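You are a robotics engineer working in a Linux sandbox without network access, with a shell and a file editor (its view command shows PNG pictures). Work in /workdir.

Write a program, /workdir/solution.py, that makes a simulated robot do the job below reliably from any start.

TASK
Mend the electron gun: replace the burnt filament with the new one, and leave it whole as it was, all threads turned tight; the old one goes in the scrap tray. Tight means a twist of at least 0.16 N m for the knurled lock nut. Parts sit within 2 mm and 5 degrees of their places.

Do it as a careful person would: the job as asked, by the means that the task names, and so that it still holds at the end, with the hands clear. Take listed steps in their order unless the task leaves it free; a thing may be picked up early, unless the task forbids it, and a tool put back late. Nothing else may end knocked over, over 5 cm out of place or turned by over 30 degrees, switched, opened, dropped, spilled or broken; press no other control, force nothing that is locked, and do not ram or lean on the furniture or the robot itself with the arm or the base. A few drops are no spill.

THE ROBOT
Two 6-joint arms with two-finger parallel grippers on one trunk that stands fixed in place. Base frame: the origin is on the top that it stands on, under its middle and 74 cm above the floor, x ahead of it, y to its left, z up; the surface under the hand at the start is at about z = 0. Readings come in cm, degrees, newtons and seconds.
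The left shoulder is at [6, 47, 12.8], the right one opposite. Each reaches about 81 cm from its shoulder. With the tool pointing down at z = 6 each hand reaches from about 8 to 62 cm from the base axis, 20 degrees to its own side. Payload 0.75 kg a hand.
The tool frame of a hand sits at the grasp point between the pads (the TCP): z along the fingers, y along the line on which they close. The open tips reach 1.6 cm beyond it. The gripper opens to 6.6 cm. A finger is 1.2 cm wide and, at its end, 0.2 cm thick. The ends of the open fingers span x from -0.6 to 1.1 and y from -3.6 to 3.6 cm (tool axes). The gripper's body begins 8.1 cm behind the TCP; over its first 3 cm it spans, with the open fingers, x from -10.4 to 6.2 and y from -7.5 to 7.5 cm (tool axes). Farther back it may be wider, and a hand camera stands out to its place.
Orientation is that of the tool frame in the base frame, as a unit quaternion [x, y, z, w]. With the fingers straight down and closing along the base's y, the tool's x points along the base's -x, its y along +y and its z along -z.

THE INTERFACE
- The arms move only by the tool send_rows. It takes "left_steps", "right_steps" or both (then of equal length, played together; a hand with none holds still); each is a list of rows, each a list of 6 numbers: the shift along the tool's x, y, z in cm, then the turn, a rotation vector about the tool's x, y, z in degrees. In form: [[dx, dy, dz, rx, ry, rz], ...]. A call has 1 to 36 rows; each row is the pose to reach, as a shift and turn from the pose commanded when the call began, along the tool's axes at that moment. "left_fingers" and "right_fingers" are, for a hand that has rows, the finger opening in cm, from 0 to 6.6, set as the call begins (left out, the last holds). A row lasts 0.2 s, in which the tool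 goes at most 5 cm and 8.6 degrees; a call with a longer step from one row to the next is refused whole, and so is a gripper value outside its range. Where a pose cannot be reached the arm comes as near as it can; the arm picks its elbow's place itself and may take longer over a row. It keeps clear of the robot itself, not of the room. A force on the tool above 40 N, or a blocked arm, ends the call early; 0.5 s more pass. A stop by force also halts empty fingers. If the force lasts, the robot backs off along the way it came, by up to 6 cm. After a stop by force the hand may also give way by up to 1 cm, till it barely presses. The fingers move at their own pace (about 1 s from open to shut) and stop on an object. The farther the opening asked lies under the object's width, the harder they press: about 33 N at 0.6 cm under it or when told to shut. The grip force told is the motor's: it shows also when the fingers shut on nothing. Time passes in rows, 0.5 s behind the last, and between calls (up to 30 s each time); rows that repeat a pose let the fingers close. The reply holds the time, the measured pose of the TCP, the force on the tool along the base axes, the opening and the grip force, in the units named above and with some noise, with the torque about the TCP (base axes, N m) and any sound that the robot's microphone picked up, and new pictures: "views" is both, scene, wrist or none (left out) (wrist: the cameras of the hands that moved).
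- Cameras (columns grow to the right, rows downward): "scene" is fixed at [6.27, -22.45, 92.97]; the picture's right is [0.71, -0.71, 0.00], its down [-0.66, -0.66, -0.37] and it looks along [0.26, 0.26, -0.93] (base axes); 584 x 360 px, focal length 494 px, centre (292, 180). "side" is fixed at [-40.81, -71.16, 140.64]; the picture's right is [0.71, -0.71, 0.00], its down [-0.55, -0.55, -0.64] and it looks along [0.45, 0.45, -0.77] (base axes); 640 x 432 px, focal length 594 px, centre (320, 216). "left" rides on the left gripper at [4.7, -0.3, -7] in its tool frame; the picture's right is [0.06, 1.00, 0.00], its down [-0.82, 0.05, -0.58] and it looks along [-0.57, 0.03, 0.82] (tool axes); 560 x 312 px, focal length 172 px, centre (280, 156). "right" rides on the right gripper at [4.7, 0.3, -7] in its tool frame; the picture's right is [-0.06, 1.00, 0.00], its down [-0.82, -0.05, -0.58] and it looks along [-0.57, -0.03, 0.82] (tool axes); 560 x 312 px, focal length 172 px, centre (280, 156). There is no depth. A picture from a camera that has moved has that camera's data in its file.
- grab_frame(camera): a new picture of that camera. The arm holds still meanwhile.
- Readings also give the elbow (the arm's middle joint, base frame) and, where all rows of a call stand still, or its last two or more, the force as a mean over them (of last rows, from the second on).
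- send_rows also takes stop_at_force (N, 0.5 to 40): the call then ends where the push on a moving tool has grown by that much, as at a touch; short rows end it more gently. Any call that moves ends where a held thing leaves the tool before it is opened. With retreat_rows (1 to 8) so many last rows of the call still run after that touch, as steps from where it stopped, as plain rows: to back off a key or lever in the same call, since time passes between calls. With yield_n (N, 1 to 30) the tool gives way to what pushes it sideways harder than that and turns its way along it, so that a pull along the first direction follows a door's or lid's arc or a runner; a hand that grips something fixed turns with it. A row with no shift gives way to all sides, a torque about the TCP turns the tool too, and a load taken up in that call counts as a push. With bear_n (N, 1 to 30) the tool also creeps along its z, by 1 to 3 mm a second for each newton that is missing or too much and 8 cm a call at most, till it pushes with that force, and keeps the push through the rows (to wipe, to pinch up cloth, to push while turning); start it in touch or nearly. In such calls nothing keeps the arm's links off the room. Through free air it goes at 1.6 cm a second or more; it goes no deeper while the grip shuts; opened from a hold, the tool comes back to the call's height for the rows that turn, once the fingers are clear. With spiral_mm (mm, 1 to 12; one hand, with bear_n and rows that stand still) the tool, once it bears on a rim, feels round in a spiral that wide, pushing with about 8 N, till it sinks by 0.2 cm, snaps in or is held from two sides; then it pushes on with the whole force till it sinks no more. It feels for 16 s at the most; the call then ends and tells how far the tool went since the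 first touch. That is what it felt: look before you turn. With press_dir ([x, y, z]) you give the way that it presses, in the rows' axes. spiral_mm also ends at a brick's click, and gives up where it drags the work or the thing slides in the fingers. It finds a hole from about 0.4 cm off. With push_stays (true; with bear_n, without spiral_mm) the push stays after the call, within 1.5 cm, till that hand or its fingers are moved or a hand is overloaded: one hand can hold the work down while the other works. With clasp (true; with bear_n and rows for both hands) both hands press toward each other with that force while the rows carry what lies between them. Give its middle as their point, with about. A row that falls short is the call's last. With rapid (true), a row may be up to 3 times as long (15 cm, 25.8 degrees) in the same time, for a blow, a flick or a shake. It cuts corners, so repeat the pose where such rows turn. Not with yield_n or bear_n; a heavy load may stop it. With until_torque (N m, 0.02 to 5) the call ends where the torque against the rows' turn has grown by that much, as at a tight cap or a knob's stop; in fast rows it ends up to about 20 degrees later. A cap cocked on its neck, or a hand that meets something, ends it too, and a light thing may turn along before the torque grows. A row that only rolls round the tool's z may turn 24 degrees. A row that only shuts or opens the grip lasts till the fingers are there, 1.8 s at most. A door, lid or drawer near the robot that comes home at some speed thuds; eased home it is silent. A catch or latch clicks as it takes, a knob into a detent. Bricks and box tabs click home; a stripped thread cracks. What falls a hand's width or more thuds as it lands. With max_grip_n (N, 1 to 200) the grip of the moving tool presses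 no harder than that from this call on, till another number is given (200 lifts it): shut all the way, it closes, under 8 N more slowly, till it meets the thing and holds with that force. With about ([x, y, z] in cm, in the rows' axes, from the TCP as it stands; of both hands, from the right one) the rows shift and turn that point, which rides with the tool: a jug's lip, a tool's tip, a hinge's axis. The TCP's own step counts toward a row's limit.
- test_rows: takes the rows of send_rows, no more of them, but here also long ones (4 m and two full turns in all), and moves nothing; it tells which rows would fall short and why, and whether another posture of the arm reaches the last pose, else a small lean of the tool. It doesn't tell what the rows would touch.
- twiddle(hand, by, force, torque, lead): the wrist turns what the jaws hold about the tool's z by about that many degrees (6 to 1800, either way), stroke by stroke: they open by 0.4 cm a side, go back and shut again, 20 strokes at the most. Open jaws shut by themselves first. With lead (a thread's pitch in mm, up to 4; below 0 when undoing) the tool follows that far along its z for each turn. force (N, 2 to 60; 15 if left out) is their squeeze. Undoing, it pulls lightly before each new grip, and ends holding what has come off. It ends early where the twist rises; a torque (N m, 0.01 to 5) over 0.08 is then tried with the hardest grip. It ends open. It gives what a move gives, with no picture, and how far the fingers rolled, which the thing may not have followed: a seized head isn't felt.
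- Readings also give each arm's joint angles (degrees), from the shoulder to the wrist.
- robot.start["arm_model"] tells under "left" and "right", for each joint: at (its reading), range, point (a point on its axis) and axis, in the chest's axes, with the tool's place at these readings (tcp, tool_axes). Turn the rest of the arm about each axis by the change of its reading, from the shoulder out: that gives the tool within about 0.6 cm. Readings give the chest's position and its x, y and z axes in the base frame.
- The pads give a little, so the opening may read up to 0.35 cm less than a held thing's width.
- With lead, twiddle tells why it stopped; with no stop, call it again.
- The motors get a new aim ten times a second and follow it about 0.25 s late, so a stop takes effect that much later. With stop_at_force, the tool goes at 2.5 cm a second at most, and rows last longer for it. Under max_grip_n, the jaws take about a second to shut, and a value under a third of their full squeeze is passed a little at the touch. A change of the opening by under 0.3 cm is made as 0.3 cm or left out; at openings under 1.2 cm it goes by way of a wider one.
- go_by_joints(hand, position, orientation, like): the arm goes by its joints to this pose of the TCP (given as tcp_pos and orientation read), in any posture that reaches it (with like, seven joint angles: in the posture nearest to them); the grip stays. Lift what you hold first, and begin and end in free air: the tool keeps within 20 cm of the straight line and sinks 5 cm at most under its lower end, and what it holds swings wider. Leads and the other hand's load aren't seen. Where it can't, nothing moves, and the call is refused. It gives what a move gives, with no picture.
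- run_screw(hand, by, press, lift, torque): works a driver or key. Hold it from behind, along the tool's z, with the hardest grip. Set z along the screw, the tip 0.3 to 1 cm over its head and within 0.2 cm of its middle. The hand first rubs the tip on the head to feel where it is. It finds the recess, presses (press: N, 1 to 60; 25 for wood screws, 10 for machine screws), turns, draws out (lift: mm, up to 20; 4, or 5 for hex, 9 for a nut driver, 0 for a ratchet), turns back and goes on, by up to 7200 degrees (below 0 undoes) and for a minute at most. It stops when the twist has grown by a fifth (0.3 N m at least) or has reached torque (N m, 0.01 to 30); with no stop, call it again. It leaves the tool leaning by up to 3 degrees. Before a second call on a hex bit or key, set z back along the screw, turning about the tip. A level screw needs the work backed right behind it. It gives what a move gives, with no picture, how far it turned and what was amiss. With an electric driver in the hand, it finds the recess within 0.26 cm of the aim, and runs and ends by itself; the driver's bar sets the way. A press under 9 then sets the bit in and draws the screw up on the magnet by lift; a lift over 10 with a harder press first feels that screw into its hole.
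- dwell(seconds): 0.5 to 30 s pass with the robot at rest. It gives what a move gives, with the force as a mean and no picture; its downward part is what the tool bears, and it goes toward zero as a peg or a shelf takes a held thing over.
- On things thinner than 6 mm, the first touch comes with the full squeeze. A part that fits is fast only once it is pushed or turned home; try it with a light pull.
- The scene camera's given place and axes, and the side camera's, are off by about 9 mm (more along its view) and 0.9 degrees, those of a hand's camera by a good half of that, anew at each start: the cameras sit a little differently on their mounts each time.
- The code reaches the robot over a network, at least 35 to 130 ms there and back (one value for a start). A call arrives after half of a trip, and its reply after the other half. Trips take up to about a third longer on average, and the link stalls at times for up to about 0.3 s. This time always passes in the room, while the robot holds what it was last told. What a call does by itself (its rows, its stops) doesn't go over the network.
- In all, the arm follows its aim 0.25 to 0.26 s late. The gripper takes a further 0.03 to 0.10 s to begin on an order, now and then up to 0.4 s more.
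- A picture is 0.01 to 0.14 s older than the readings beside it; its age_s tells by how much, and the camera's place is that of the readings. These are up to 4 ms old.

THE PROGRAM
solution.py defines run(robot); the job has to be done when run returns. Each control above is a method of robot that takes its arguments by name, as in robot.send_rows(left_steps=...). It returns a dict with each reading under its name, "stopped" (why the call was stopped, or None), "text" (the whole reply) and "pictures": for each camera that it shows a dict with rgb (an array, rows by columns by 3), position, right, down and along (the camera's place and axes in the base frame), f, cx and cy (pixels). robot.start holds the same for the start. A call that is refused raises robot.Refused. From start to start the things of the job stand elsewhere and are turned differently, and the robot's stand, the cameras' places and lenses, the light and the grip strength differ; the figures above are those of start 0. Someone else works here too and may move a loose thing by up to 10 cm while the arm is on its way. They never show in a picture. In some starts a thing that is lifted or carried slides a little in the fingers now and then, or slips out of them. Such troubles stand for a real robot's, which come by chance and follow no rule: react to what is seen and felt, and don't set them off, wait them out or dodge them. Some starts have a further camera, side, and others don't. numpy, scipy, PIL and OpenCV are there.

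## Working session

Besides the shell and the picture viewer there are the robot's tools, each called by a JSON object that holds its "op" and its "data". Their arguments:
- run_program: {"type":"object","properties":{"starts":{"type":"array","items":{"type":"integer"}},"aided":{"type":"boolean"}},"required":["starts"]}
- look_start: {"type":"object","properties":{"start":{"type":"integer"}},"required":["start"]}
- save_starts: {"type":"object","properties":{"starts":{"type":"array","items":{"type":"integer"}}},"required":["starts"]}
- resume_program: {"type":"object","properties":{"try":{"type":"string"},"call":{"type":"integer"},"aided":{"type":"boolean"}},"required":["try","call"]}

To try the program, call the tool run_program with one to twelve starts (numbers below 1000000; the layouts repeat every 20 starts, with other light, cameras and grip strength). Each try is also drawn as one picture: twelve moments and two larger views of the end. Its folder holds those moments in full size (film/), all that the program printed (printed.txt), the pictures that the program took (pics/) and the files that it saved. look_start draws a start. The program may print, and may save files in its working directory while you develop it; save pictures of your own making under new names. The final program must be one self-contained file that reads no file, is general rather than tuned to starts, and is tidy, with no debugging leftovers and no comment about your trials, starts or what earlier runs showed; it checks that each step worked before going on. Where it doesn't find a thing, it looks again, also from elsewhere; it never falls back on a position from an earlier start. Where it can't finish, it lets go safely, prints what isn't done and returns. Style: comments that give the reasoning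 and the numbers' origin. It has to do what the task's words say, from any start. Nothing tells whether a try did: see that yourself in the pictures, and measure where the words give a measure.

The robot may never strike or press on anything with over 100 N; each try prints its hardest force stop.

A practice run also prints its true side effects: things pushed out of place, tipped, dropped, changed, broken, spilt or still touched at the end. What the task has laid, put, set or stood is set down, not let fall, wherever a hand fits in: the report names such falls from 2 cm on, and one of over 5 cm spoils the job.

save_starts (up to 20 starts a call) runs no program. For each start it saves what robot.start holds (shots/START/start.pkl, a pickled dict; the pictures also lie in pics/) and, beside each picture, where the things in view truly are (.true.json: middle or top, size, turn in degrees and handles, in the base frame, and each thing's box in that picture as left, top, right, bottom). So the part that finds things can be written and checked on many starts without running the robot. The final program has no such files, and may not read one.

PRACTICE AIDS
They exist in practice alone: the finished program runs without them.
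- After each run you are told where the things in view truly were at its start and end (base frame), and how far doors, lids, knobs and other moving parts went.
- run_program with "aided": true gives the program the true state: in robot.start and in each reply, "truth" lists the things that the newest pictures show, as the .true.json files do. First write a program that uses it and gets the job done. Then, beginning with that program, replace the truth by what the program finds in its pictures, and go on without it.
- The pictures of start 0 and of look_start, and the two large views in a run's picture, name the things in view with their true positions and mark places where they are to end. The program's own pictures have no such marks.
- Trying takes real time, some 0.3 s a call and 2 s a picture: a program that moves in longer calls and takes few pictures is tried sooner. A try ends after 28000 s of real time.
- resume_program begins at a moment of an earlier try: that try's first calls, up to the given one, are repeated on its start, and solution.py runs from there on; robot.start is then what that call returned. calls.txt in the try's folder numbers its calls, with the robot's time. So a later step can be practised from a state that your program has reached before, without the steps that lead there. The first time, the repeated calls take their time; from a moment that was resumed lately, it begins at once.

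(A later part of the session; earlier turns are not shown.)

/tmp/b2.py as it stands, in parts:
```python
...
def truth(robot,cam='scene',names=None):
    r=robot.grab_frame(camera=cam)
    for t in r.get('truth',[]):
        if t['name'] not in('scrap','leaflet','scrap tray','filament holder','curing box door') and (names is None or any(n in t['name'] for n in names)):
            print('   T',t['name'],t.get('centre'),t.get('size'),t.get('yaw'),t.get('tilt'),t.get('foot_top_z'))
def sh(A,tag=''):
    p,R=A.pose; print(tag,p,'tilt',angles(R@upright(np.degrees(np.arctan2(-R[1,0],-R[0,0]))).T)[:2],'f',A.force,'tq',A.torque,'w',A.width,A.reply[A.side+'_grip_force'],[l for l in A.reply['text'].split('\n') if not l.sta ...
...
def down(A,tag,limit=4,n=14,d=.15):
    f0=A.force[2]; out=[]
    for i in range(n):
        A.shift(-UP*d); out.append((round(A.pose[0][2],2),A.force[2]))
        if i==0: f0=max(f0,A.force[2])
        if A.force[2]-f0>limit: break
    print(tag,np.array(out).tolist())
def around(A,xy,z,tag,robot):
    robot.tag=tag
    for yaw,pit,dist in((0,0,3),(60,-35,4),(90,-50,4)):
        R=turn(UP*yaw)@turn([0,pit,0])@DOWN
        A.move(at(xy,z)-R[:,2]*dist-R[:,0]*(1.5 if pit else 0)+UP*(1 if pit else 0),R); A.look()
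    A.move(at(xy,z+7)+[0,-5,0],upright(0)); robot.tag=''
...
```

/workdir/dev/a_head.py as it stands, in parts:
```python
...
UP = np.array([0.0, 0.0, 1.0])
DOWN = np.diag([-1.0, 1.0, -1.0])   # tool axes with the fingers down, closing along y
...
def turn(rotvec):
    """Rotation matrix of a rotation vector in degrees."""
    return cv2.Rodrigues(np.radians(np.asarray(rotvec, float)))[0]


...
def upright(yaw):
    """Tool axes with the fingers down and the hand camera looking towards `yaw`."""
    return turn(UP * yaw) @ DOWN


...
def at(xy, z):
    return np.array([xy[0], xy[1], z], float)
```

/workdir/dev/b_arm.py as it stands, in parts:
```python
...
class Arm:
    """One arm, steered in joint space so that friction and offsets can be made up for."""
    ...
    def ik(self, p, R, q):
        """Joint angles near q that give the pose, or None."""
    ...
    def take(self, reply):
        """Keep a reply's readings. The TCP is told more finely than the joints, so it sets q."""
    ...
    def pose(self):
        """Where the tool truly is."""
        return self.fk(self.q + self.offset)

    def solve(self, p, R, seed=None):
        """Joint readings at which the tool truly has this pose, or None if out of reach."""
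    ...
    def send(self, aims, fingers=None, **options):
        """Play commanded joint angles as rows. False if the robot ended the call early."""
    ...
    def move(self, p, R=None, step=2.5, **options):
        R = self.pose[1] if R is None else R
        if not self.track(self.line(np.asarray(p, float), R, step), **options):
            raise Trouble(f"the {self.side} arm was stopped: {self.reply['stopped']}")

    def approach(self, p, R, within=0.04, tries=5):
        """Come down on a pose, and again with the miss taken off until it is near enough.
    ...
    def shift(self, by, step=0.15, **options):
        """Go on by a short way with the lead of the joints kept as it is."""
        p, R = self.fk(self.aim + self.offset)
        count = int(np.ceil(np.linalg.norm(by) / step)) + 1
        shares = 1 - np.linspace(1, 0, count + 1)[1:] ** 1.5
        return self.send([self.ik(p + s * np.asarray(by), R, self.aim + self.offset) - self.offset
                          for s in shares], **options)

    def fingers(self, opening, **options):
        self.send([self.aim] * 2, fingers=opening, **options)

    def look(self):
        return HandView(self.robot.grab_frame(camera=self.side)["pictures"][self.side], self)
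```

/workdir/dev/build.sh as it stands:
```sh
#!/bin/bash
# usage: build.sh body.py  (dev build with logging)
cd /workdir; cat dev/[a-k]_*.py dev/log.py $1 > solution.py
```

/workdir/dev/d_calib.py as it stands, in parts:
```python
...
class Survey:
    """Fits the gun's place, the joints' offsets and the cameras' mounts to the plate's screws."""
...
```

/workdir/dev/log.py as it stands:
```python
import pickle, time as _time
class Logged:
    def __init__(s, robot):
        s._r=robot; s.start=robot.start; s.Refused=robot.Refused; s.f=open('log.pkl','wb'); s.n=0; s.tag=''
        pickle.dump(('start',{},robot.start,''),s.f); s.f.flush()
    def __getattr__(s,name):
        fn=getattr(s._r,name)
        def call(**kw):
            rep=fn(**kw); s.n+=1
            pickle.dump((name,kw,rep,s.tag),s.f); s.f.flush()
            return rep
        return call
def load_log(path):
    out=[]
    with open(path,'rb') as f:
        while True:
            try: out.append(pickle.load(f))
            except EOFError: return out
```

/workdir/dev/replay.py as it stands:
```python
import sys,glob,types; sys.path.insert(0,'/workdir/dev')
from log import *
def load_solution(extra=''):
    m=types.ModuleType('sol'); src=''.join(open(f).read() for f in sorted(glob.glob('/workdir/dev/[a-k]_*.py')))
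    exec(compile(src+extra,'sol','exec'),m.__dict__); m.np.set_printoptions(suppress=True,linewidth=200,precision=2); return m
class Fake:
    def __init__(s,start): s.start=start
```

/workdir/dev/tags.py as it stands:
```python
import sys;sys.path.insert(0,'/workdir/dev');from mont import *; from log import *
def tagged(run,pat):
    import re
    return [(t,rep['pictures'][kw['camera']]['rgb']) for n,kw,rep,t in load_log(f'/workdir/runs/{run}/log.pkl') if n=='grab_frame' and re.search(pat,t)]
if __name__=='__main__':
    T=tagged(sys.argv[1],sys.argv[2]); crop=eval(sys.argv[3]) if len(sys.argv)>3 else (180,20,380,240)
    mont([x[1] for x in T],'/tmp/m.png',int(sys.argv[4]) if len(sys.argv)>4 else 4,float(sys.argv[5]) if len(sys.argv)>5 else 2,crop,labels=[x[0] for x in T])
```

View /tmp/m.png

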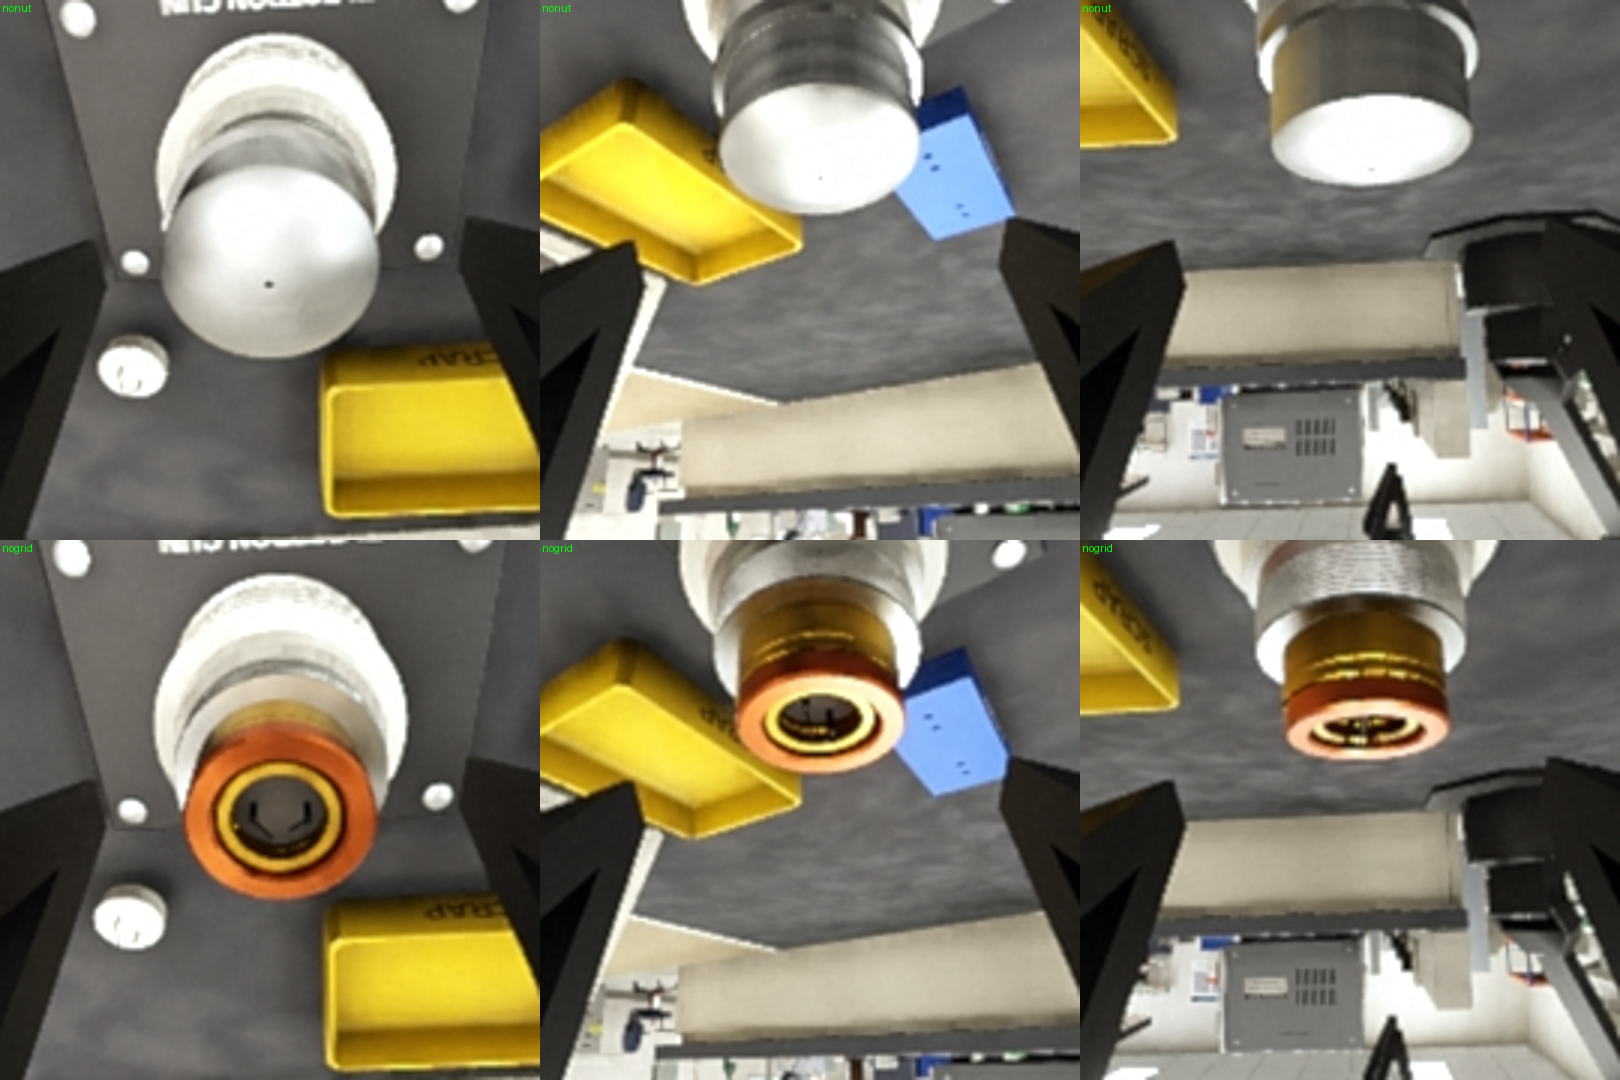

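```bash
cd /workdir && cat >> dev/x_dev.py <<'EOF'
def restore(robot,run):
    log=load_log(f'/workdir/runs/{run}/log.pkl'); st=pickle.load(open(f'/workdir/runs/{run}/state.pkl','rb'))
    now=robot.start; robot.start=pickle.load(open('/workdir/runs/'+st.get('root',run)+'/log.pkl','rb'))[2]
    A=Arm(robot,'right')
    for k in('offset','mount_error','bias','trim','aim'): setattr(A,k,st[k])
    A.take(now); sv=Survey(st['xy']); sv.yaw=st['yaw']; sv.root=st.get('root',run); return A,sv
def save(robot,A,sv):
    d=dict(xy=sv.xy,yaw=sv.yaw,offset=A.offset,mount_error=A.mount_error,bias=A.bias,trim=A.trim,aim=A.aim)
    if hasattr(sv,'root'): d['root']=sv.root
    pickle.dump(d,open('state.pkl','wb'))
def park(A,robot,s,z,name):
    R=upright(0); robot.tag='held '+name; A.look(); truth(robot,'right',[name]); robot.tag=''
    A.move(at(s,15),R); A.approach(at(s,z+.6),R,tries=1); down(A,'set'); A.fingers(6.6); A.move(at(s,6),R); robot.tag='parked '+name; A.look(); truth(robot,'right',[name]); robot.tag=''; A.move(at(s,16),R)
EOF
cat > /tmp/body.py <<'EOF'
def run(robot):
    robot=Logged(robot); A,sv=restore(robot,'010_start0'); g=sv.xy+[.05,.15]; R=upright(0)
    A.move(at(g,13),R,fingers=5); print(A.approach(at(g,9.15),R)); robot.tag='open'; A.look(); A.fingers(0); sh(A,'collar'); robot.tag='shut'; A.look(); robot.tag=''
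    for k in range(8): A.shift(UP*.3); print(A.pose[0].round(2),A.force)
    A.move(at(g,14),R,step=.5); truth(robot,'right',['coll','spac','burnt'])
    park(A,robot,g+[-6,-21],1.95,'c')
    around(A,g,7,'nocollar',robot); truth(robot,'right',['burnt'])
    A.move(at(g,13),R,fingers=4); print(A.approach(at(g,9.1),R)); robot.tag='open'; A.look(); A.fingers(0); sh(A,'burnt'); robot.tag='shut'; A.look(); robot.tag=''
    for k in range(14): A.shift(UP*.2); print(A.pose[0].round(2),A.force)
    A.move(at(g,12),R,step=.5); robot.tag='lifted'; A.look(); truth(robot,'right',['burnt'])
    A.move(at(g,10.5),R,step=.5); A.look(); robot.tag=''
    A.move(at(g,14),R)
    park(A,robot,g+[2,-21],2.6,'burnt')
    around(A,g,7,'bare',robot); truth(robot)
    save(robot,A,sv)
EOF
cat dev/x_dev.py /tmp/body.py > /tmp/b2.py; dev/build.sh /tmp/b2.py; tail -2 runs/010_start0/calls.txt
```

```text
214 456.7 s send_rows
215 456.8 s grab_frame
```

{"op": "resume_program", "data": {"try": "010_start0", "call": 215, "aided": true}}

```text
start 0: the program ran to its end; ended at 616 s after 92 calls; force stops 0; side effects: none; picture: runs/011_start0/film.png
truly, at the start (base frame, cm): new filament middle [31.5, -6.7, 1.5], turned -143.0 degrees; dust cap middle [23.0, -0.5, 9.3], turned -90.0 degrees; knurled lock nut middle [23.0, -0.5, 7.3], turned -90.0 degrees; scrap top [36.1, 7.0, 0.4], turned -90.0 degrees; leaflet middle [55.2, -6.0, 13.3], turned -88.0 degrees; filament holder middle [24.0, 13.5, 0.8], turned -91.0 degrees; scrap tray middle [36.1, 7.0, 1.3], turned -90.0 degrees
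truly, at the end (base frame, cm): new filament middle [31.5, -6.7, 1.5], turned -143.0 degrees; centring collar middle [17.2, -21.4, 0.8], turned 116.0 degrees; copper spacer middle [17.1, -21.4, 1.4], turned 116.0 degrees; grid cap middle [28.9, -14.4, 1.2], turned 89.0 degrees; dust cap middle [13.3, -14.4, 1.1], turned -96.0 degrees; knurled lock nut middle [21.1, -14.5, 0.9], turned -104.0 degrees; burnt filament middle [25.0, -21.3, 1.5], turned -91.0 degrees; scrap top [36.1, 7.0, 0.4], turned -90.0 degrees; scrap tray middle [36.1, 7.0, 1.3], turned -90.0 degrees; filament holder middle [24.0, 13.5, 0.8], turned -91.0 degrees; leaflet middle [55.2, -6.0, 13.3], turned -88.0 degrees; curing box door middle [45.7, 73.9, 25.2], turned to 0.0 degrees (shut 0.0, open 110.0); curing box middle [35.1, 77.0, 24.5], turned 90.0 degrees
truly, parts that move: curing box door turns from 0 (shut) to 110 (open) degrees: 0 at the start, 0 to 0 on the way, 0 at the end
0.8, 8.2] [2.6, 2.6, 3.0] -90.0 15 [6.3, 10.1]
   T centring collar [23.0, -0.5, 12.3] [3.4, 3.4, 1.5] 117.0 1 [11.6, 13.1]
   T copper spacer [23.0, -0.5, 13.0] [3.4, 3.4, 0.6] 117.0 1 [12.7, 13.4]
   T grid cap [28.9, -14.4, 1.2] [4.4, 4.4, 2.5] 89.0 0 [0.0, 2.5]
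   T dust cap [13.3, -14.4, 1.1] [4.7, 4.7, 2.1] -96.0 0 [0.0, 2.1]
   T knurled lock nut [21.1, -14.5, 0.9] [5.4, 5.4, 1.8] -104.0 0 [0.0, 1.8]
   T curing box [35.1, 77.0, 24.5] [24.0, 20.2, 17.0] 90.0 0 [16.0, 33.0]
set [[2.44, 3.0], [2.27, 3.2], [2.12, 3.0], [2.0, 5.7], [1.97, 9.3]]
   T centring collar [17.2, -21.4, 0.8] [3.4, 3.4, 1.5] 116.0 0 [0.0, 1.5]
   T copper spacer [17.1, -21.4, 1.4] [3.4, 3.4, 0.6] 116.0 0 [1.1, 1.7]
   T grid cap [28.9, -14.4, 1.2] [4.4, 4.4, 2.5] 89.0 0 [0.0, 2.5]
   T dust cap [13.3, -14.4, 1.1] [4.7, 4.7, 2.1] -96.0 0 [0.0, 2.1]
   T knurled lock nut [21.1, -14.5, 0.9] [5.4, 5.4, 1.8] -104.0 0 [0.0, 1.8]
   T curing box [35.1, 77.0, 24.5] [24.0, 20.2, 17.0] 90.0 0 [16.0, 33.0]
   T burnt filament [22.8, -0.8, 8.2] [2.6, 2.6, 3.0] -90.0 15 [6.3, 10.1]
[-0.03  0.01 -0.02]
burnt [23.   -0.61  9.1 ] tilt [0.26 0.12] f [0.86 0.43 4.16] tq [-0.08 -0.03  0.04] w 2.45 33.2 []
[23.   -0.62  9.1 ] [ 0.2 -1.3  2.1]
[22.98 -0.65  9.1 ] [ 0.4 -2.5  0.1]
[22.99 -0.66  9.12] [ 0.  -6.  -3.8]
[22.99 -0.68  9.16] [-0.1 -5.8 -4.7]
[22.98 -0.68  9.26] [-0.2 -3.7 -5.3]
[23.01 -0.68  9.41] [-0.9 -4.  -4.8]
[23.01 -0.67  9.46] [ 1.2 -1.1 -5.4]
[22.98 -0.68  9.64] [ 2.   2.1 -4. ]
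[22.94 -0.74  9.8 ] [ 1.5  2.5 -2.2]
[22.78 -0.88  9.94] [ 1.1  0.8 -2.9]
[22.76 -0.98 10.02] [-1.7 -4.8 -3.8]
[22.75 -1.03 10.19] [-0.4 -3.1 -4. ]
[22.75 -0.99 10.37] [-0.9 -2.3 -4.1]
[22.74 -0.98 10.48] [ 0.9 -0.4 -3.8]
   T burnt filament [22.9, -0.5, 10.4] [2.6, 2.6, 3.0] -91.0 2 [8.9, 12.0]
   T burnt filament [22.9, -0.5, 12.4] [2.6, 2.6, 3.0] -91.0 2 [10.9, 14.0]
set [[3.2, 1.9], [3.05, 2.2], [2.85, 3.3], [2.75, 2.6], [2.7, 7.8]]
   T burnt filament [25.0, -21.3, 1.5] [2.6, 2.6, 3.0] -91.0 0 [0.0, 3.0]
   T new filament [31.5, -6.7, 1.5] [2.6, 2.6, 3.0] -143.0 0 [0.0, 3.0]
   T centring collar [17.2, -21.4, 0.8] [3.4, 3.4, 1.5] 116.0 0 [0.0, 1.5]
   T copper spacer [17.1, -21.4, 1.4] [3.4, 3.4, 0.6] 116.0 0 [1.1, 1.7]
   T grid cap [28.9, -14.4, 1.2] [4.4, 4.4, 2.5] 89.0 0 [0.0, 2.5]
   T dust cap [13.3, -14.4, 1.1] [4.7, 4.7, 2.1] -96.0 0 [0.0, 2.1]
   T knurled lock nut [21.1, -14.5, 0.9] [5.4, 5.4, 1.8] -104.0 0 [0.0, 1.8]
   T curing box [35.1, 77.0, 24.5] [24.0, 20.2, 17.0] 90.0 0 [16.0, 33.0]
```

```bash
cd /workdir && head -14 runs/011_start0/printed.txt | cut -c1-200; python3 dev/tags.py 011_start0 'nocollar|bare' '(200,50,360,210)' 3 3
```

```text
[-0.02 -0.01 -0.05]
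collar [22.97 -0.61  9.19] tilt [0.17 0.16] f [-0.23 -2.29  2.69] tq [0.11 0.01 0.06] w 3.31 33.1 []
[22.95 -0.66  9.21] [-1.  -4.6  0. ]
[22.94 -0.76  9.29] [-1.7 -9.5 -2.2]
[22.93 -0.78  9.43] [-1.4 -8.  -1.9]
[22.93 -0.82  9.56] [-1.8 -6.5 -3.1]
[22.9  -0.81  9.69] [-1.8 -4.7 -3.5]
[22.86 -0.85  9.87] [ 0.4  0.  -2.5]
[22.82 -0.88  9.98] [ 0.  -2.4 -3.6]
[22.79 -0.93 10.11] [-0.9 -2.1 -3.7]
   T centring collar [23.0, -0.5, 12.3] [3.4, 3.4, 1.5] 117.0 1 [11.6, 13.1]
   T copper spacer [23.0, -0.5, 13.0] [3.4, 3.4, 0.6] 117.0 1 [12.7, 13.4]
   T burnt filament [22.8, -0.8, 8.2] [2.6, 2.6, 3.0] -90.0 15 [6.3, 10.1]
   T centring collar [23.0, -0.5, 12.3] [3.4, 3.4, 1.5] 117.0 1 [11.6, 13.1]
```

View /tmp/m.png

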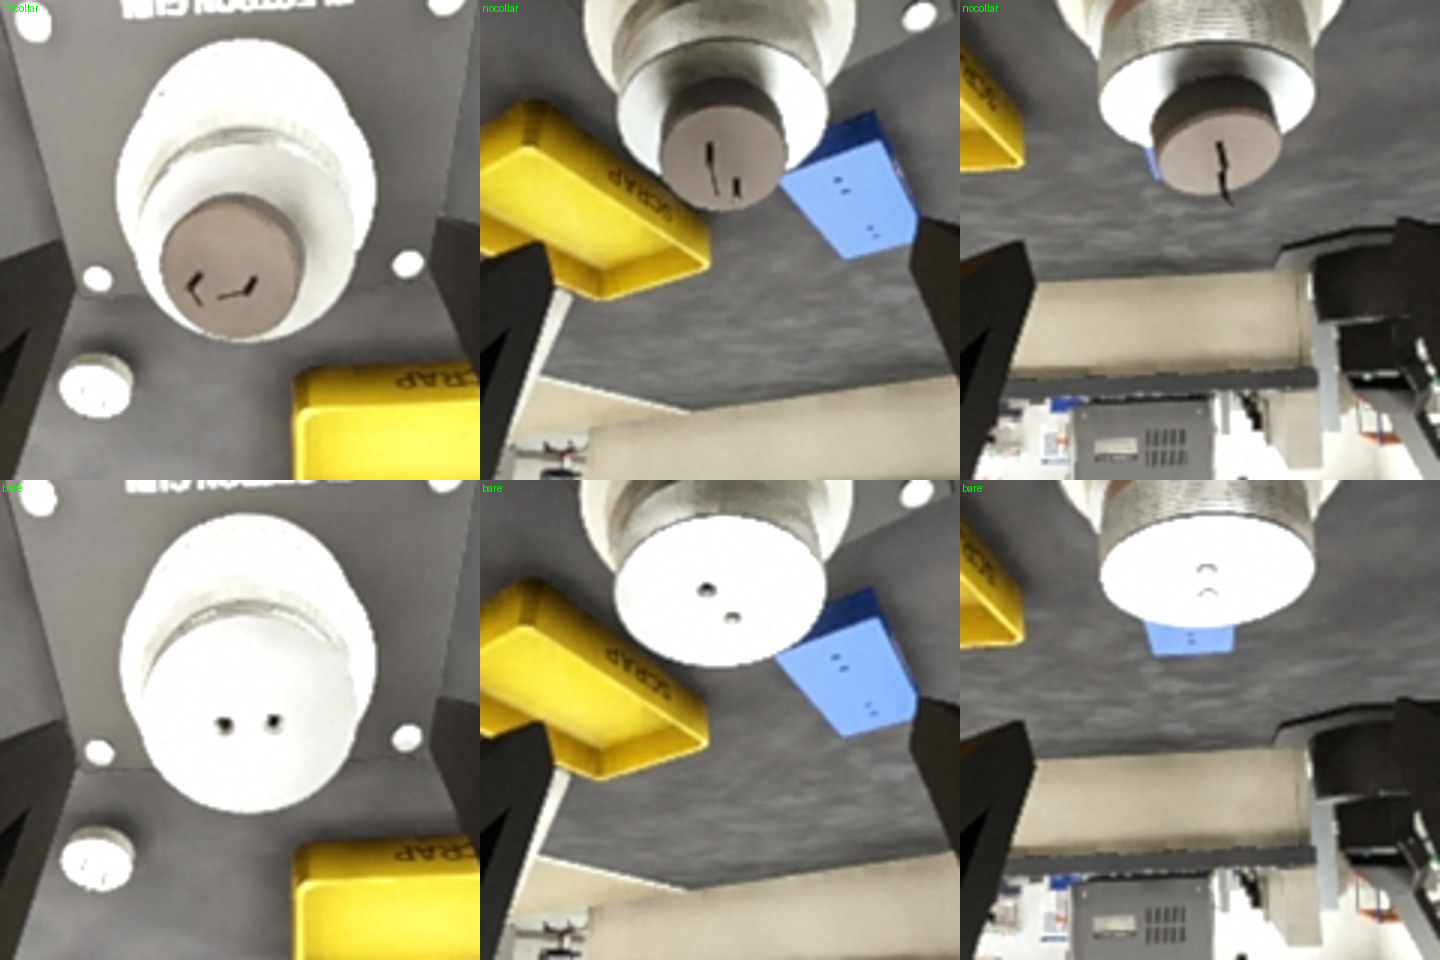

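```bash
cd /workdir
python3 dev/tags.py 011_start0 'open|shut|held|parked|lifted' '(200,50,360,210)' 5 2.2
```

```text
(no output)
```

View /tmp/m.png

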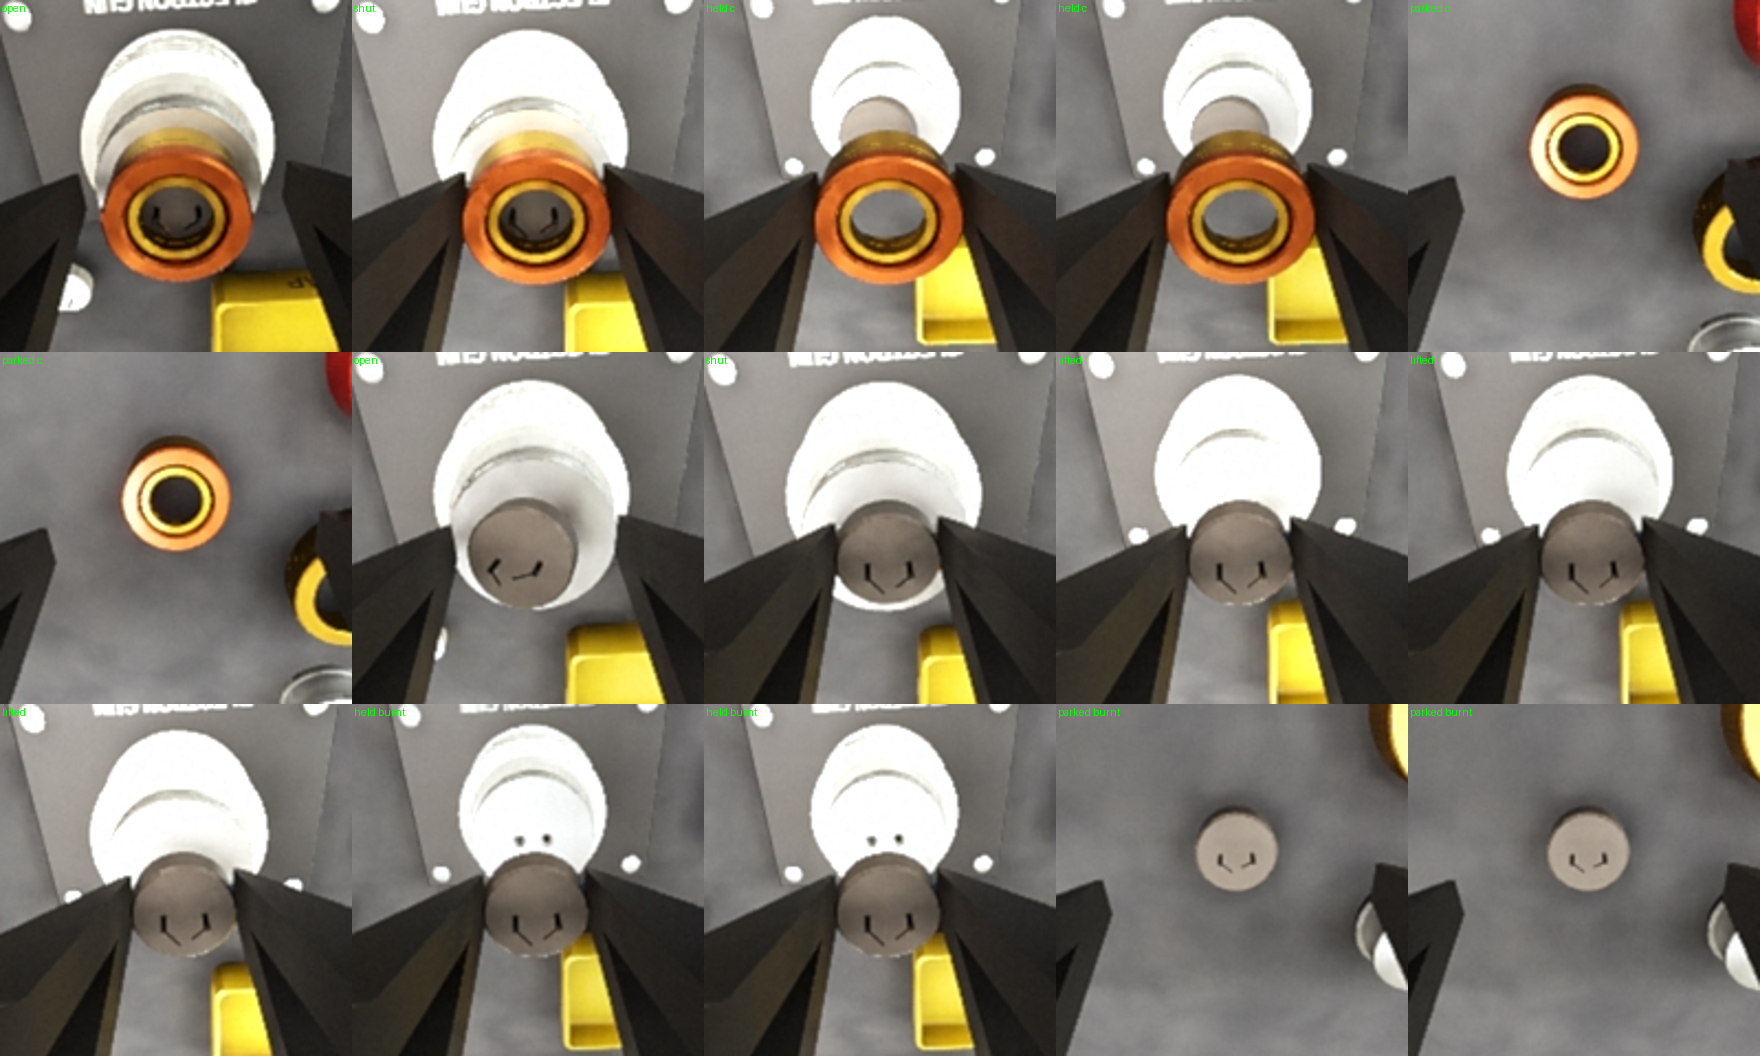

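```bash
cd /workdir && cat > /tmp/body.py <<'EOF'
def run(robot):
    robot=Logged(robot); now=robot.start; A,sv=restore(robot,'011_start0'); R=upright(0)
    L=Arm(robot,'left'); L.take(now); L.aim=L.solve(np.array([22,38,25.]),upright(0))
    P=np.array([24,-8,22.]); 
    def lpose(pit,d):
        Rl=turn(UP*-70)@turn([0,pit,0])@DOWN
        return P-UP*1.5-Rl[:,2]*d-Rl[:,0]*(-0.7*(d-1.5)),Rl
    L.move([22,25,22],turn(UP*-70)@turn([0,-60,0])@DOWN)
    for name,xy,z,w in(('dust',[13.25,-14.5],1.9,6.6),('nut',[21.05,-14.6],2.1,6.6),('grid',[28.85,-14.5],2.4,5.5),('collar',[17.1,-21.5],1.95,5),('burnt',[24.95,-21.4],2.7,4),('new',[31.45,-6.8],2.7,4)):
        Rg=upright(-53 if name=='new' else 0)
        A.move(at(xy,9),Rg,fingers=w); A.approach(at(xy,z),Rg,tries=2); robot.tag='pre '+name; A.look(); A.fingers(0); robot.tag='in '+name; A.look(); A.move(at(xy,9),Rg); A.move(P,upright(20 if name in('new',) else -70))
        for pit in(-55,-80,-105):
            L.move(*lpose(pit,3.5)); robot.tag='side '+name; L.look()
        robot.tag=''
        L.move(*lpose(-70,12))
        A.move(at(xy,9),Rg); A.approach(at(xy,z+.5),Rg,tries=1); down(A,'set'); A.fingers(w); A.move(at(xy,9),Rg)
    save(robot,A,sv)
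EOF
cat dev/x_dev.py /tmp/body.py > /tmp/b2.py; dev/build.sh /tmp/b2.py; tail -1 runs/011_start0/calls.txt; python3 - <<'EOF'
import pickle
st=pickle.load(open('/workdir/runs/011_start0/state.pkl','rb')); print(st.get('root'))
EOF
```

```text
307 615.9 s grab_frame
010_start0
```

{"op": "resume_program", "data": {"try": "011_start0", "call": 307, "aided": false}}

```text
start 0: the program crashed; ended at 647 s after 11 calls; force stops 0; side effects: eg cover is still touched; picture: runs/012_start0/film.png
truly, at the start (base frame, cm): new filament middle [31.5, -6.7, 1.5], turned -143.0 degrees; dust cap middle [23.0, -0.5, 9.3], turned -90.0 degrees; knurled lock nut middle [23.0, -0.5, 7.3], turned -90.0 degrees; scrap top [36.1, 7.0, 0.4], turned -90.0 degrees; leaflet middle [55.2, -6.0, 13.3], turned -88.0 degrees; filament holder middle [24.0, 13.5, 0.8], turned -91.0 degrees; scrap tray middle [36.1, 7.0, 1.3], turned -90.0 degrees
truly, at the end (base frame, cm): new filament middle [31.5, -6.7, 1.5], turned -143.0 degrees; centring collar middle [17.2, -21.4, 0.8], turned 116.0 degrees; copper spacer middle [17.1, -21.4, 1.4], turned 116.0 degrees; grid cap middle [28.9, -14.4, 1.2], turned 89.0 degrees; dust cap middle [23.9, -7.6, 21.2], turned -166.0 degrees; knurled lock nut middle [21.1, -14.5, 0.9], turned -104.0 degrees; burnt filament middle [25.0, -21.3, 1.5], turned -91.0 degrees; scrap tray middle [36.1, 7.0, 1.3], turned -90.0 degrees; filament holder middle [24.0, 13.5, 0.8], turned -91.0 degrees; leaflet middle [55.2, -6.0, 13.3], turned -88.0 degrees
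truly, parts that move: curing box door turns from 0 (shut) to 110 (open) degrees: 0 at the start, 0 to 0 on the way, 0 at the end
Traceback (most recent call last):
  File "solution.py", line 521, in run
    L.move(*lpose(pit,3.5)); robot.tag='side '+name; L.look()
    ~~~~~~^^^^^^^^^^^^^^^^^
  File "solution.py", line 185, in move
    if not self.track(self.line(np.asarray(p, float), R, step), **options):
                      ~~~~~~~~~^^^^^^^^^^^^^^^^^^^^^^^^^^^^^^^
  File "solution.py", line 167, in line
    raise Trouble(f"the {self.side} arm cannot reach {np.round(p, 1)}")
<run_path>.Trouble: the left arm cannot reach [22.7 -4.5 19.7]
```

```bash
cd /workdir && python3 dev/tags.py 012_start0 'side' '(210,70,350,210)' 6 2.2
```

```text
(no output)
```

View /tmp/m.png

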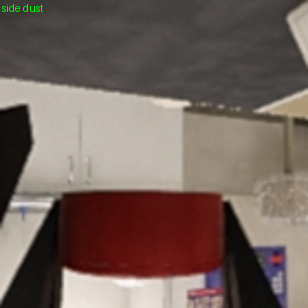

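```bash
cd /workdir && cat > /tmp/t.py <<'EOF'
import sys; sys.path.insert(0,'/workdir/dev')
from replay import *
S=load_solution(); np=S.np
st=pickle.load(open('shots/0/start.pkl','rb'))
A=S.Arm(Fake(st),'right'); L=S.Arm(Fake(st),'left')
for P in ([24,-8,22.],[26,-4,20.],[26,0,22.],[22,0,22]):
  P=np.array(P)
  for yaw in(-90,-70,-50):
    o=[]
    for pit in(-45,-60,-75,-90,-105):
        Rl=S.turn(S.UP*yaw)@S.turn([0,pit,0])@S.DOWN
        q=L.ik(P-Rl[:,2]*4,Rl,L.q); o.append(None if q is None else q.round(0).astype(int).tolist()[2::2])
    print(P,yaw,o)
EOF
python3 /tmp/t.py
```

```text
[24. -8. 22.] -90 [[81, 47], [98, 30], [109, 30], [116, 47], [117, -69]]
[24. -8. 22.] -70 [[85, 41], [101, 14], [114, 13], [120, 40], [121, 66]]
[24. -8. 22.] -50 [[80, 50], [96, 34], [107, 35], [114, 50], [115, 70]]
[26. -4. 20.] -90 [[92, 44], [106, 32], [116, 37], [122, 55], [122, 76]]
[26. -4. 20.] -70 [[96, 35], [111, 9], [122, 18], [128, 46], [128, 73]]
[26. -4. 20.] -50 [[93, 42], [107, 28], [118, 33], [124, 53], [124, 75]]
[26.  0. 22.] -90 [[96, 48], [111, 36], [121, 39], [128, 56], [129, 77]]
[26.  0. 22.] -70 [[101, 37], [116, 13], [128, -16], [135, 44], [136, 72]]
[26.  0. 22.] -50 [[98, 43], [113, 28], [124, 31], [131, 51], [132, 75]]
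[22  0 22] -90 [[101, 44], [115, 31], [126, 35], [133, 54], [134, 77]]
[22  0 22] -70 [[104, 37], [119, 12], [130, 15], [138, 45], [139, 74]]
[22  0 22] -50 [[100, 46], [114, 34], [125, 38], [132, 55], [133, 78]]
```

```bash
cd /workdir && cat > /tmp/body.py <<'EOF'
def run(robot):
    robot=Logged(robot); now=robot.start; A,sv=restore(robot,'011_start0'); R=upright(0)
    L=Arm(robot,'left'); L.take(now); L.aim=L.solve(np.array([22,38,25.]),upright(0))
    P=np.array([24,-8,22.]); 
    def lpose(pit,d):
        Rl=turn(UP*-80)@turn([0,pit,0])@DOWN
        return P-UP*1.5-Rl[:,2]*d-Rl[:,0]*(-0.7*(d-1.5)),Rl
    L.move([22,25,22],turn(UP*-80)@turn([0,-50,0])@DOWN)
    for name,xy,z,w in(('dust',[13.25,-14.5],1.9,6.6),('nut',[21.05,-14.6],2.1,6.6),('grid',[28.85,-14.5],2.4,5.5),('collar',[17.1,-21.5],1.95,5),('burnt',[24.95,-21.4],2.7,4),('new',[31.45,-6.8],2.7,4)):
        Rg=upright(-53 if name=='new' else 0)
        A.move(at(xy,9),Rg,fingers=w); A.approach(at(xy,z),Rg,tries=2); robot.tag='pre '+name; A.look(); A.fingers(0); robot.tag='in '+name; A.look(); A.move(at(xy,9),Rg); A.move(P,upright(100))
        L.move(*lpose(-55,3.5))
        for pit in(0,-25,-55):
            A.move(P,turn(UP*100)@turn([0,pit,0])@DOWN); robot.tag='side '+name; L.look()
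        robot.tag=''
        L.move(*lpose(-55,12)); A.move(P,upright(100))
        A.move(at(xy,9),Rg); A.approach(at(xy,z+.5),Rg,tries=1); down(A,'set'); A.fingers(w); A.move(at(xy,9),Rg)
    save(robot,A,sv)
EOF
cat dev/x_dev.py /tmp/body.py > /tmp/b2.py; dev/build.sh /tmp/b2.py
```

```text
(no output)
```

{"op": "resume_program", "data": {"try": "011_start0", "call": 307, "aided": false}}

```text
start 0: the program ran to its end; ended at 959 s after 158 calls; force stops 0; side effects: none; picture: runs/013_start0/film.png
truly, at the start (base frame, cm): new filament middle [31.5, -6.7, 1.5], turned -143.0 degrees; dust cap middle [23.0, -0.5, 9.3], turned -90.0 degrees; knurled lock nut middle [23.0, -0.5, 7.3], turned -90.0 degrees; scrap top [36.1, 7.0, 0.4], turned -90.0 degrees; leaflet middle [55.2, -6.0, 13.3], turned -88.0 degrees; filament holder middle [24.0, 13.5, 0.8], turned -91.0 degrees; scrap tray middle [36.1, 7.0, 1.3], turned -90.0 degrees
truly, at the end (base frame, cm): new filament middle [31.5, -6.6, 1.5], turned -144.0 degrees; centring collar middle [17.2, -21.3, 0.8], turned 116.0 degrees; copper spacer middle [17.1, -21.3, 1.4], turned 119.0 degrees; grid cap middle [29.2, -14.3, 1.2], turned 88.0 degrees; dust cap middle [13.2, -14.2, 1.1], turned -96.0 degrees; knurled lock nut middle [21.0, -14.3, 0.9], turned -104.0 degrees; burnt filament middle [25.0, -21.2, 1.5], turned -100.0 degrees; scrap top [36.1, 7.0, 0.4], turned -90.0 degrees; scrap tray middle [36.1, 7.0, 1.3], turned -90.0 degrees; filament holder middle [24.0, 13.5, 0.8], turned -91.0 degrees; leaflet middle [55.2, -6.0, 13.3], turned -88.0 degrees
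truly, parts that move: curing box door turns from 0 (shut) to 110 (open) degrees: 0 at the start, 0 to 0 on the way, 0 at the end
set [[2.45, 3.3], [2.29, 2.8], [2.08, 3.1], [1.95, 4.0], [1.85, 9.0]]
set [[2.56, 1.4], [2.43, 2.7], [2.24, 2.7], [1.99, 5.3], [1.99, 7.3]]
set [[2.8, 2.8], [2.64, 2.4], [2.49, 1.6], [2.34, 5.0], [2.34, 6.3], [2.33, 8.5]]
set [[2.34, 2.5], [2.21, 2.0], [2.06, 2.2], [1.87, 2.4], [1.82, 7.3]]
set [[3.02, 1.9], [2.86, 2.1], [2.71, 3.0], [2.64, 5.0], [2.64, 13.0]]
set [[3.14, 2.5], [2.95, 2.3], [2.85, 2.9], [2.7, 2.4], [2.62, 3.3], [2.61, 7.3]]
```

```bash
cd /workdir && python3 dev/tags.py 013_start0 'side' '(220,100,340,220)' 6 2.6
```

```text
(no output)
```

View /tmp/m.png

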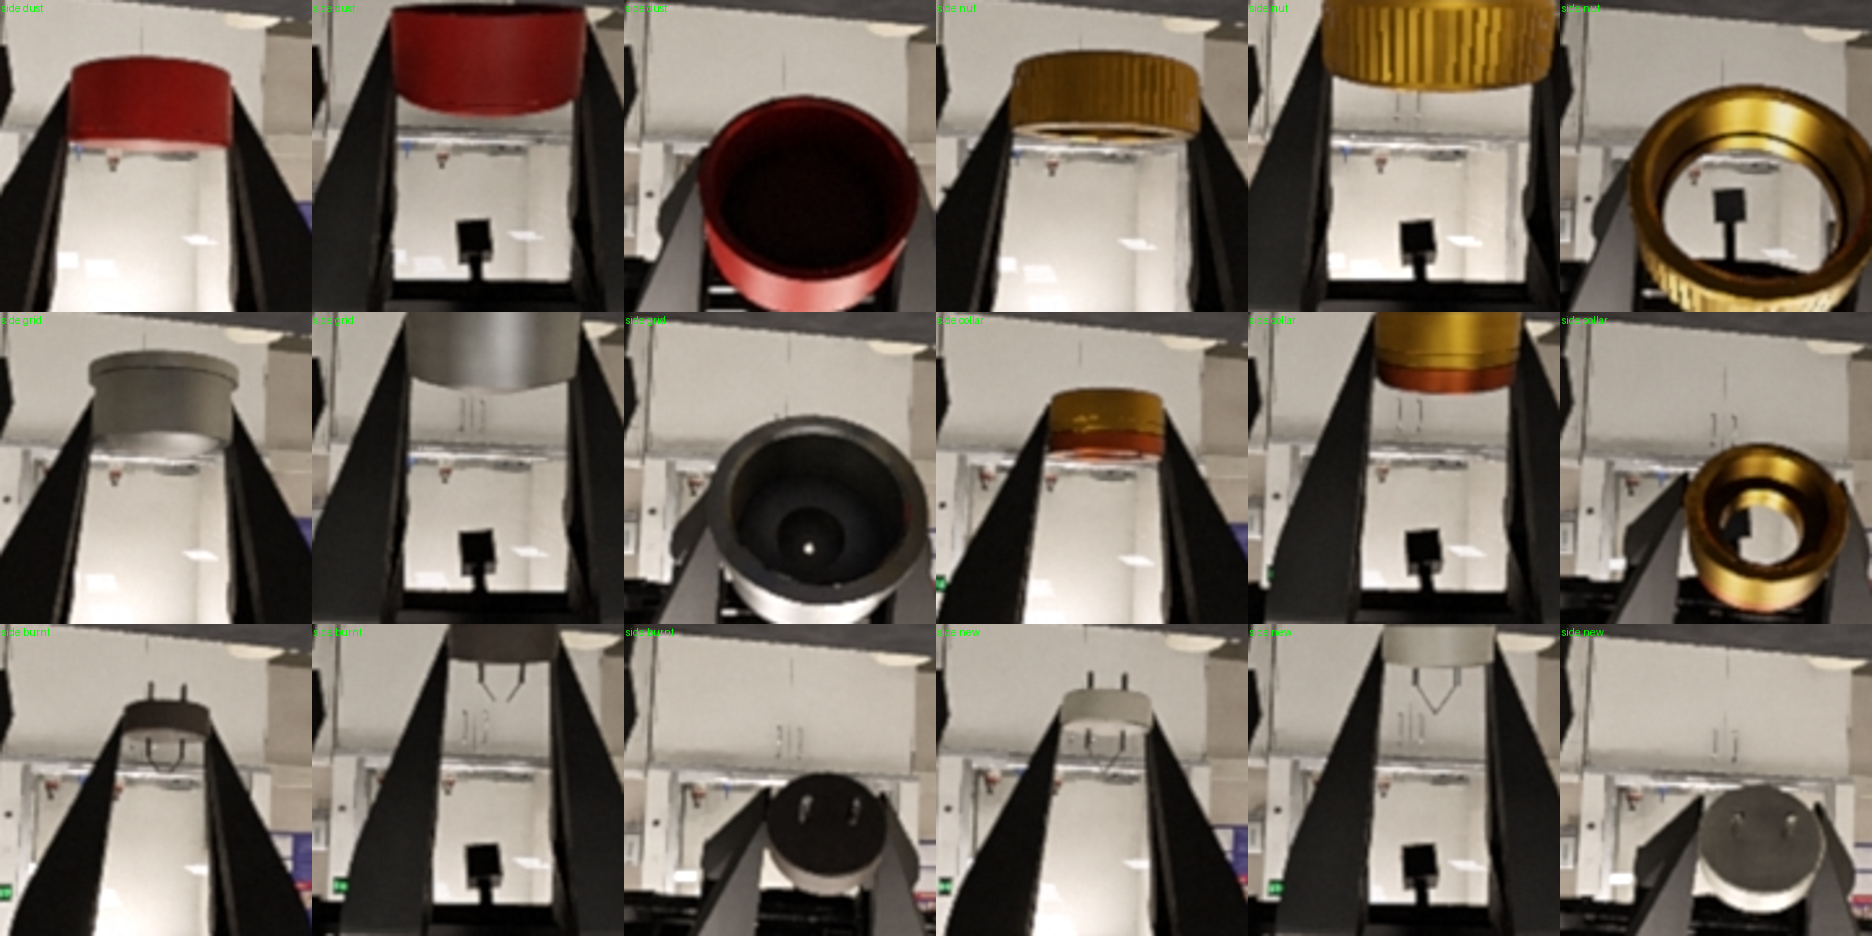

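```bash
cd /workdir && python3 dev/tags.py 013_start0 'pre new|in new|in grid|in nut|in dust|pre nut|pre grid|pre dust' '(215,90,345,220)' 4 3.4
```

```text
(no output)
```

View /tmp/m.png

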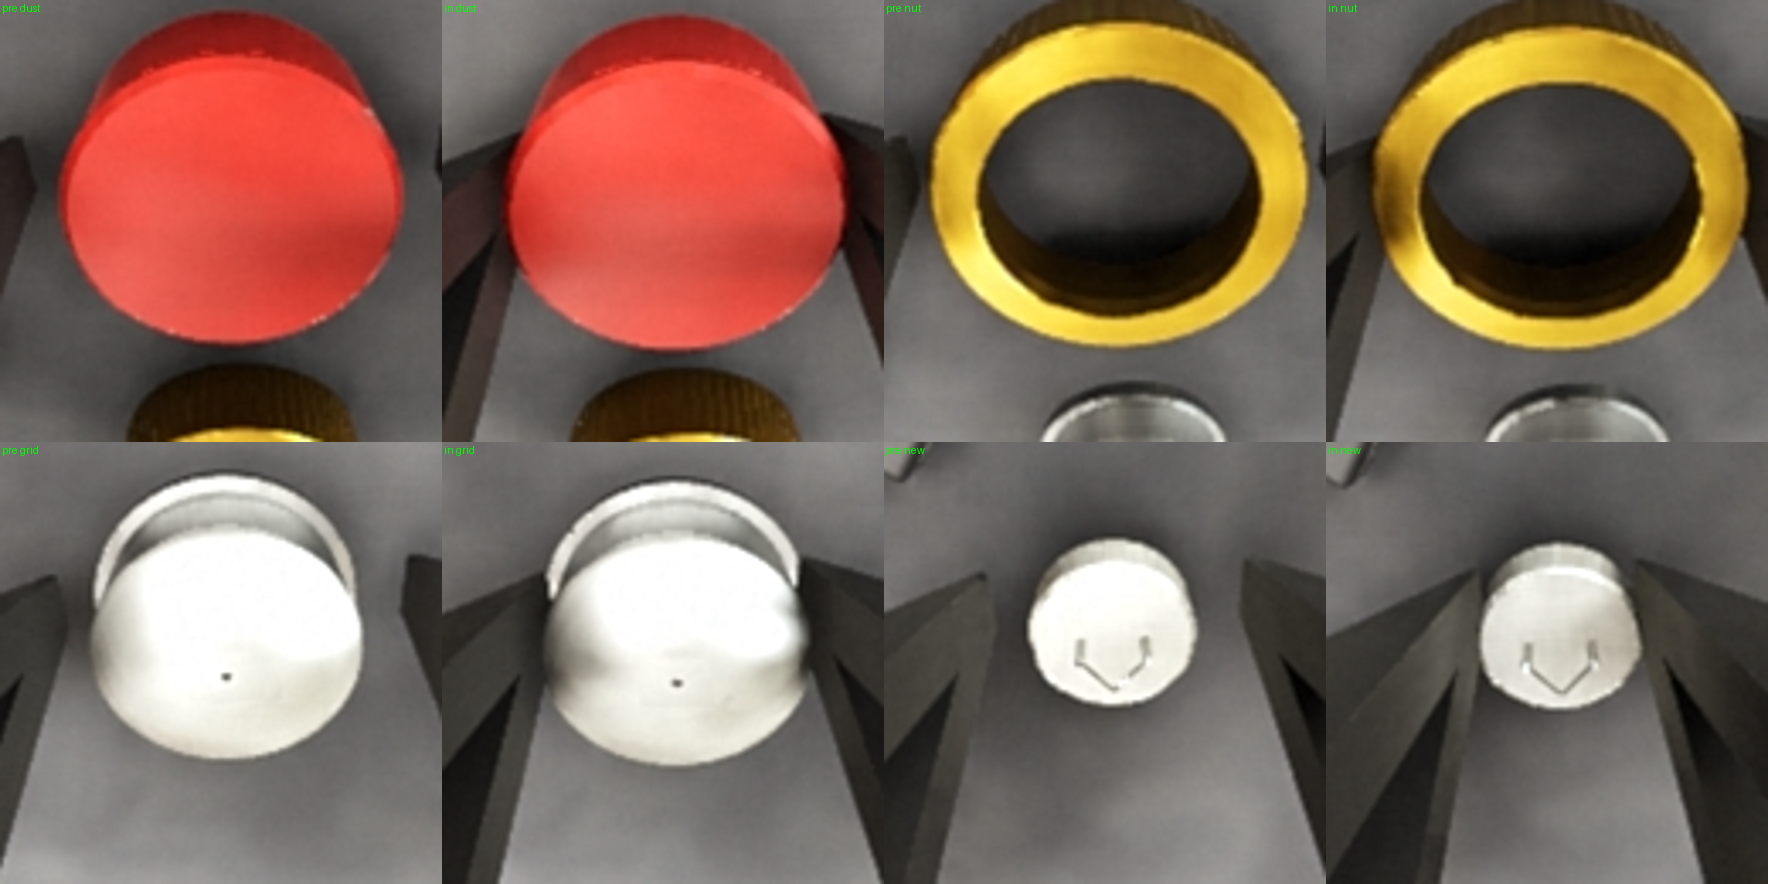

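```bash
cd /workdir
cat > /tmp/body.py <<'EOF'
def run(robot):
    robot=Logged(robot); A=Arm(robot,'right'); L=Arm(robot,'left'); L.move([22,38,25],upright(0)); R=upright(0)
    P=np.array([20,-10,9.]); A.move(P+UP*4,R); A.approach(P,R,tries=2)
    D={}
    def rec(k): D.setdefault(k,[]).append(np.r_[A.aim,A.q,A.force,A.torque])
    sg=np.sign(A.STROKE)
    for step,n in((.06,30),(-.06,50),(.15,24),(-.15,24),(.3,12),(-.3,12)):
        for i in range(n):
            A.send([A.aim+sg*step]); rec('ramp')
    rng=np.random.default_rng(0); q0=A.solve(P,R)
    for mode,(hold,amp,n) in enumerate(((1,3.0,30),(2,2.0,16),(2,1.6,16),(3,1.6,11))):
        for i in range(8):
            A.send([q0+A.bias+rng.uniform(-1,1,6)]*2)
            aims=[q0+A.bias+sg*A.SLACK*a*(-1)**k for k,a in enumerate(np.linspace(amp,.5,n)) for _ in range(hold)]+[q0+A.bias]*2
            A.send(aims); rec('dg%d'%mode)
    D['q0']=q0; pickle.dump(D,open('D.pkl','wb'))
EOF
cat dev/x_dev.py /tmp/body.py > /tmp/b2.py; dev/build.sh /tmp/b2.py
```

```text
(no output)
```

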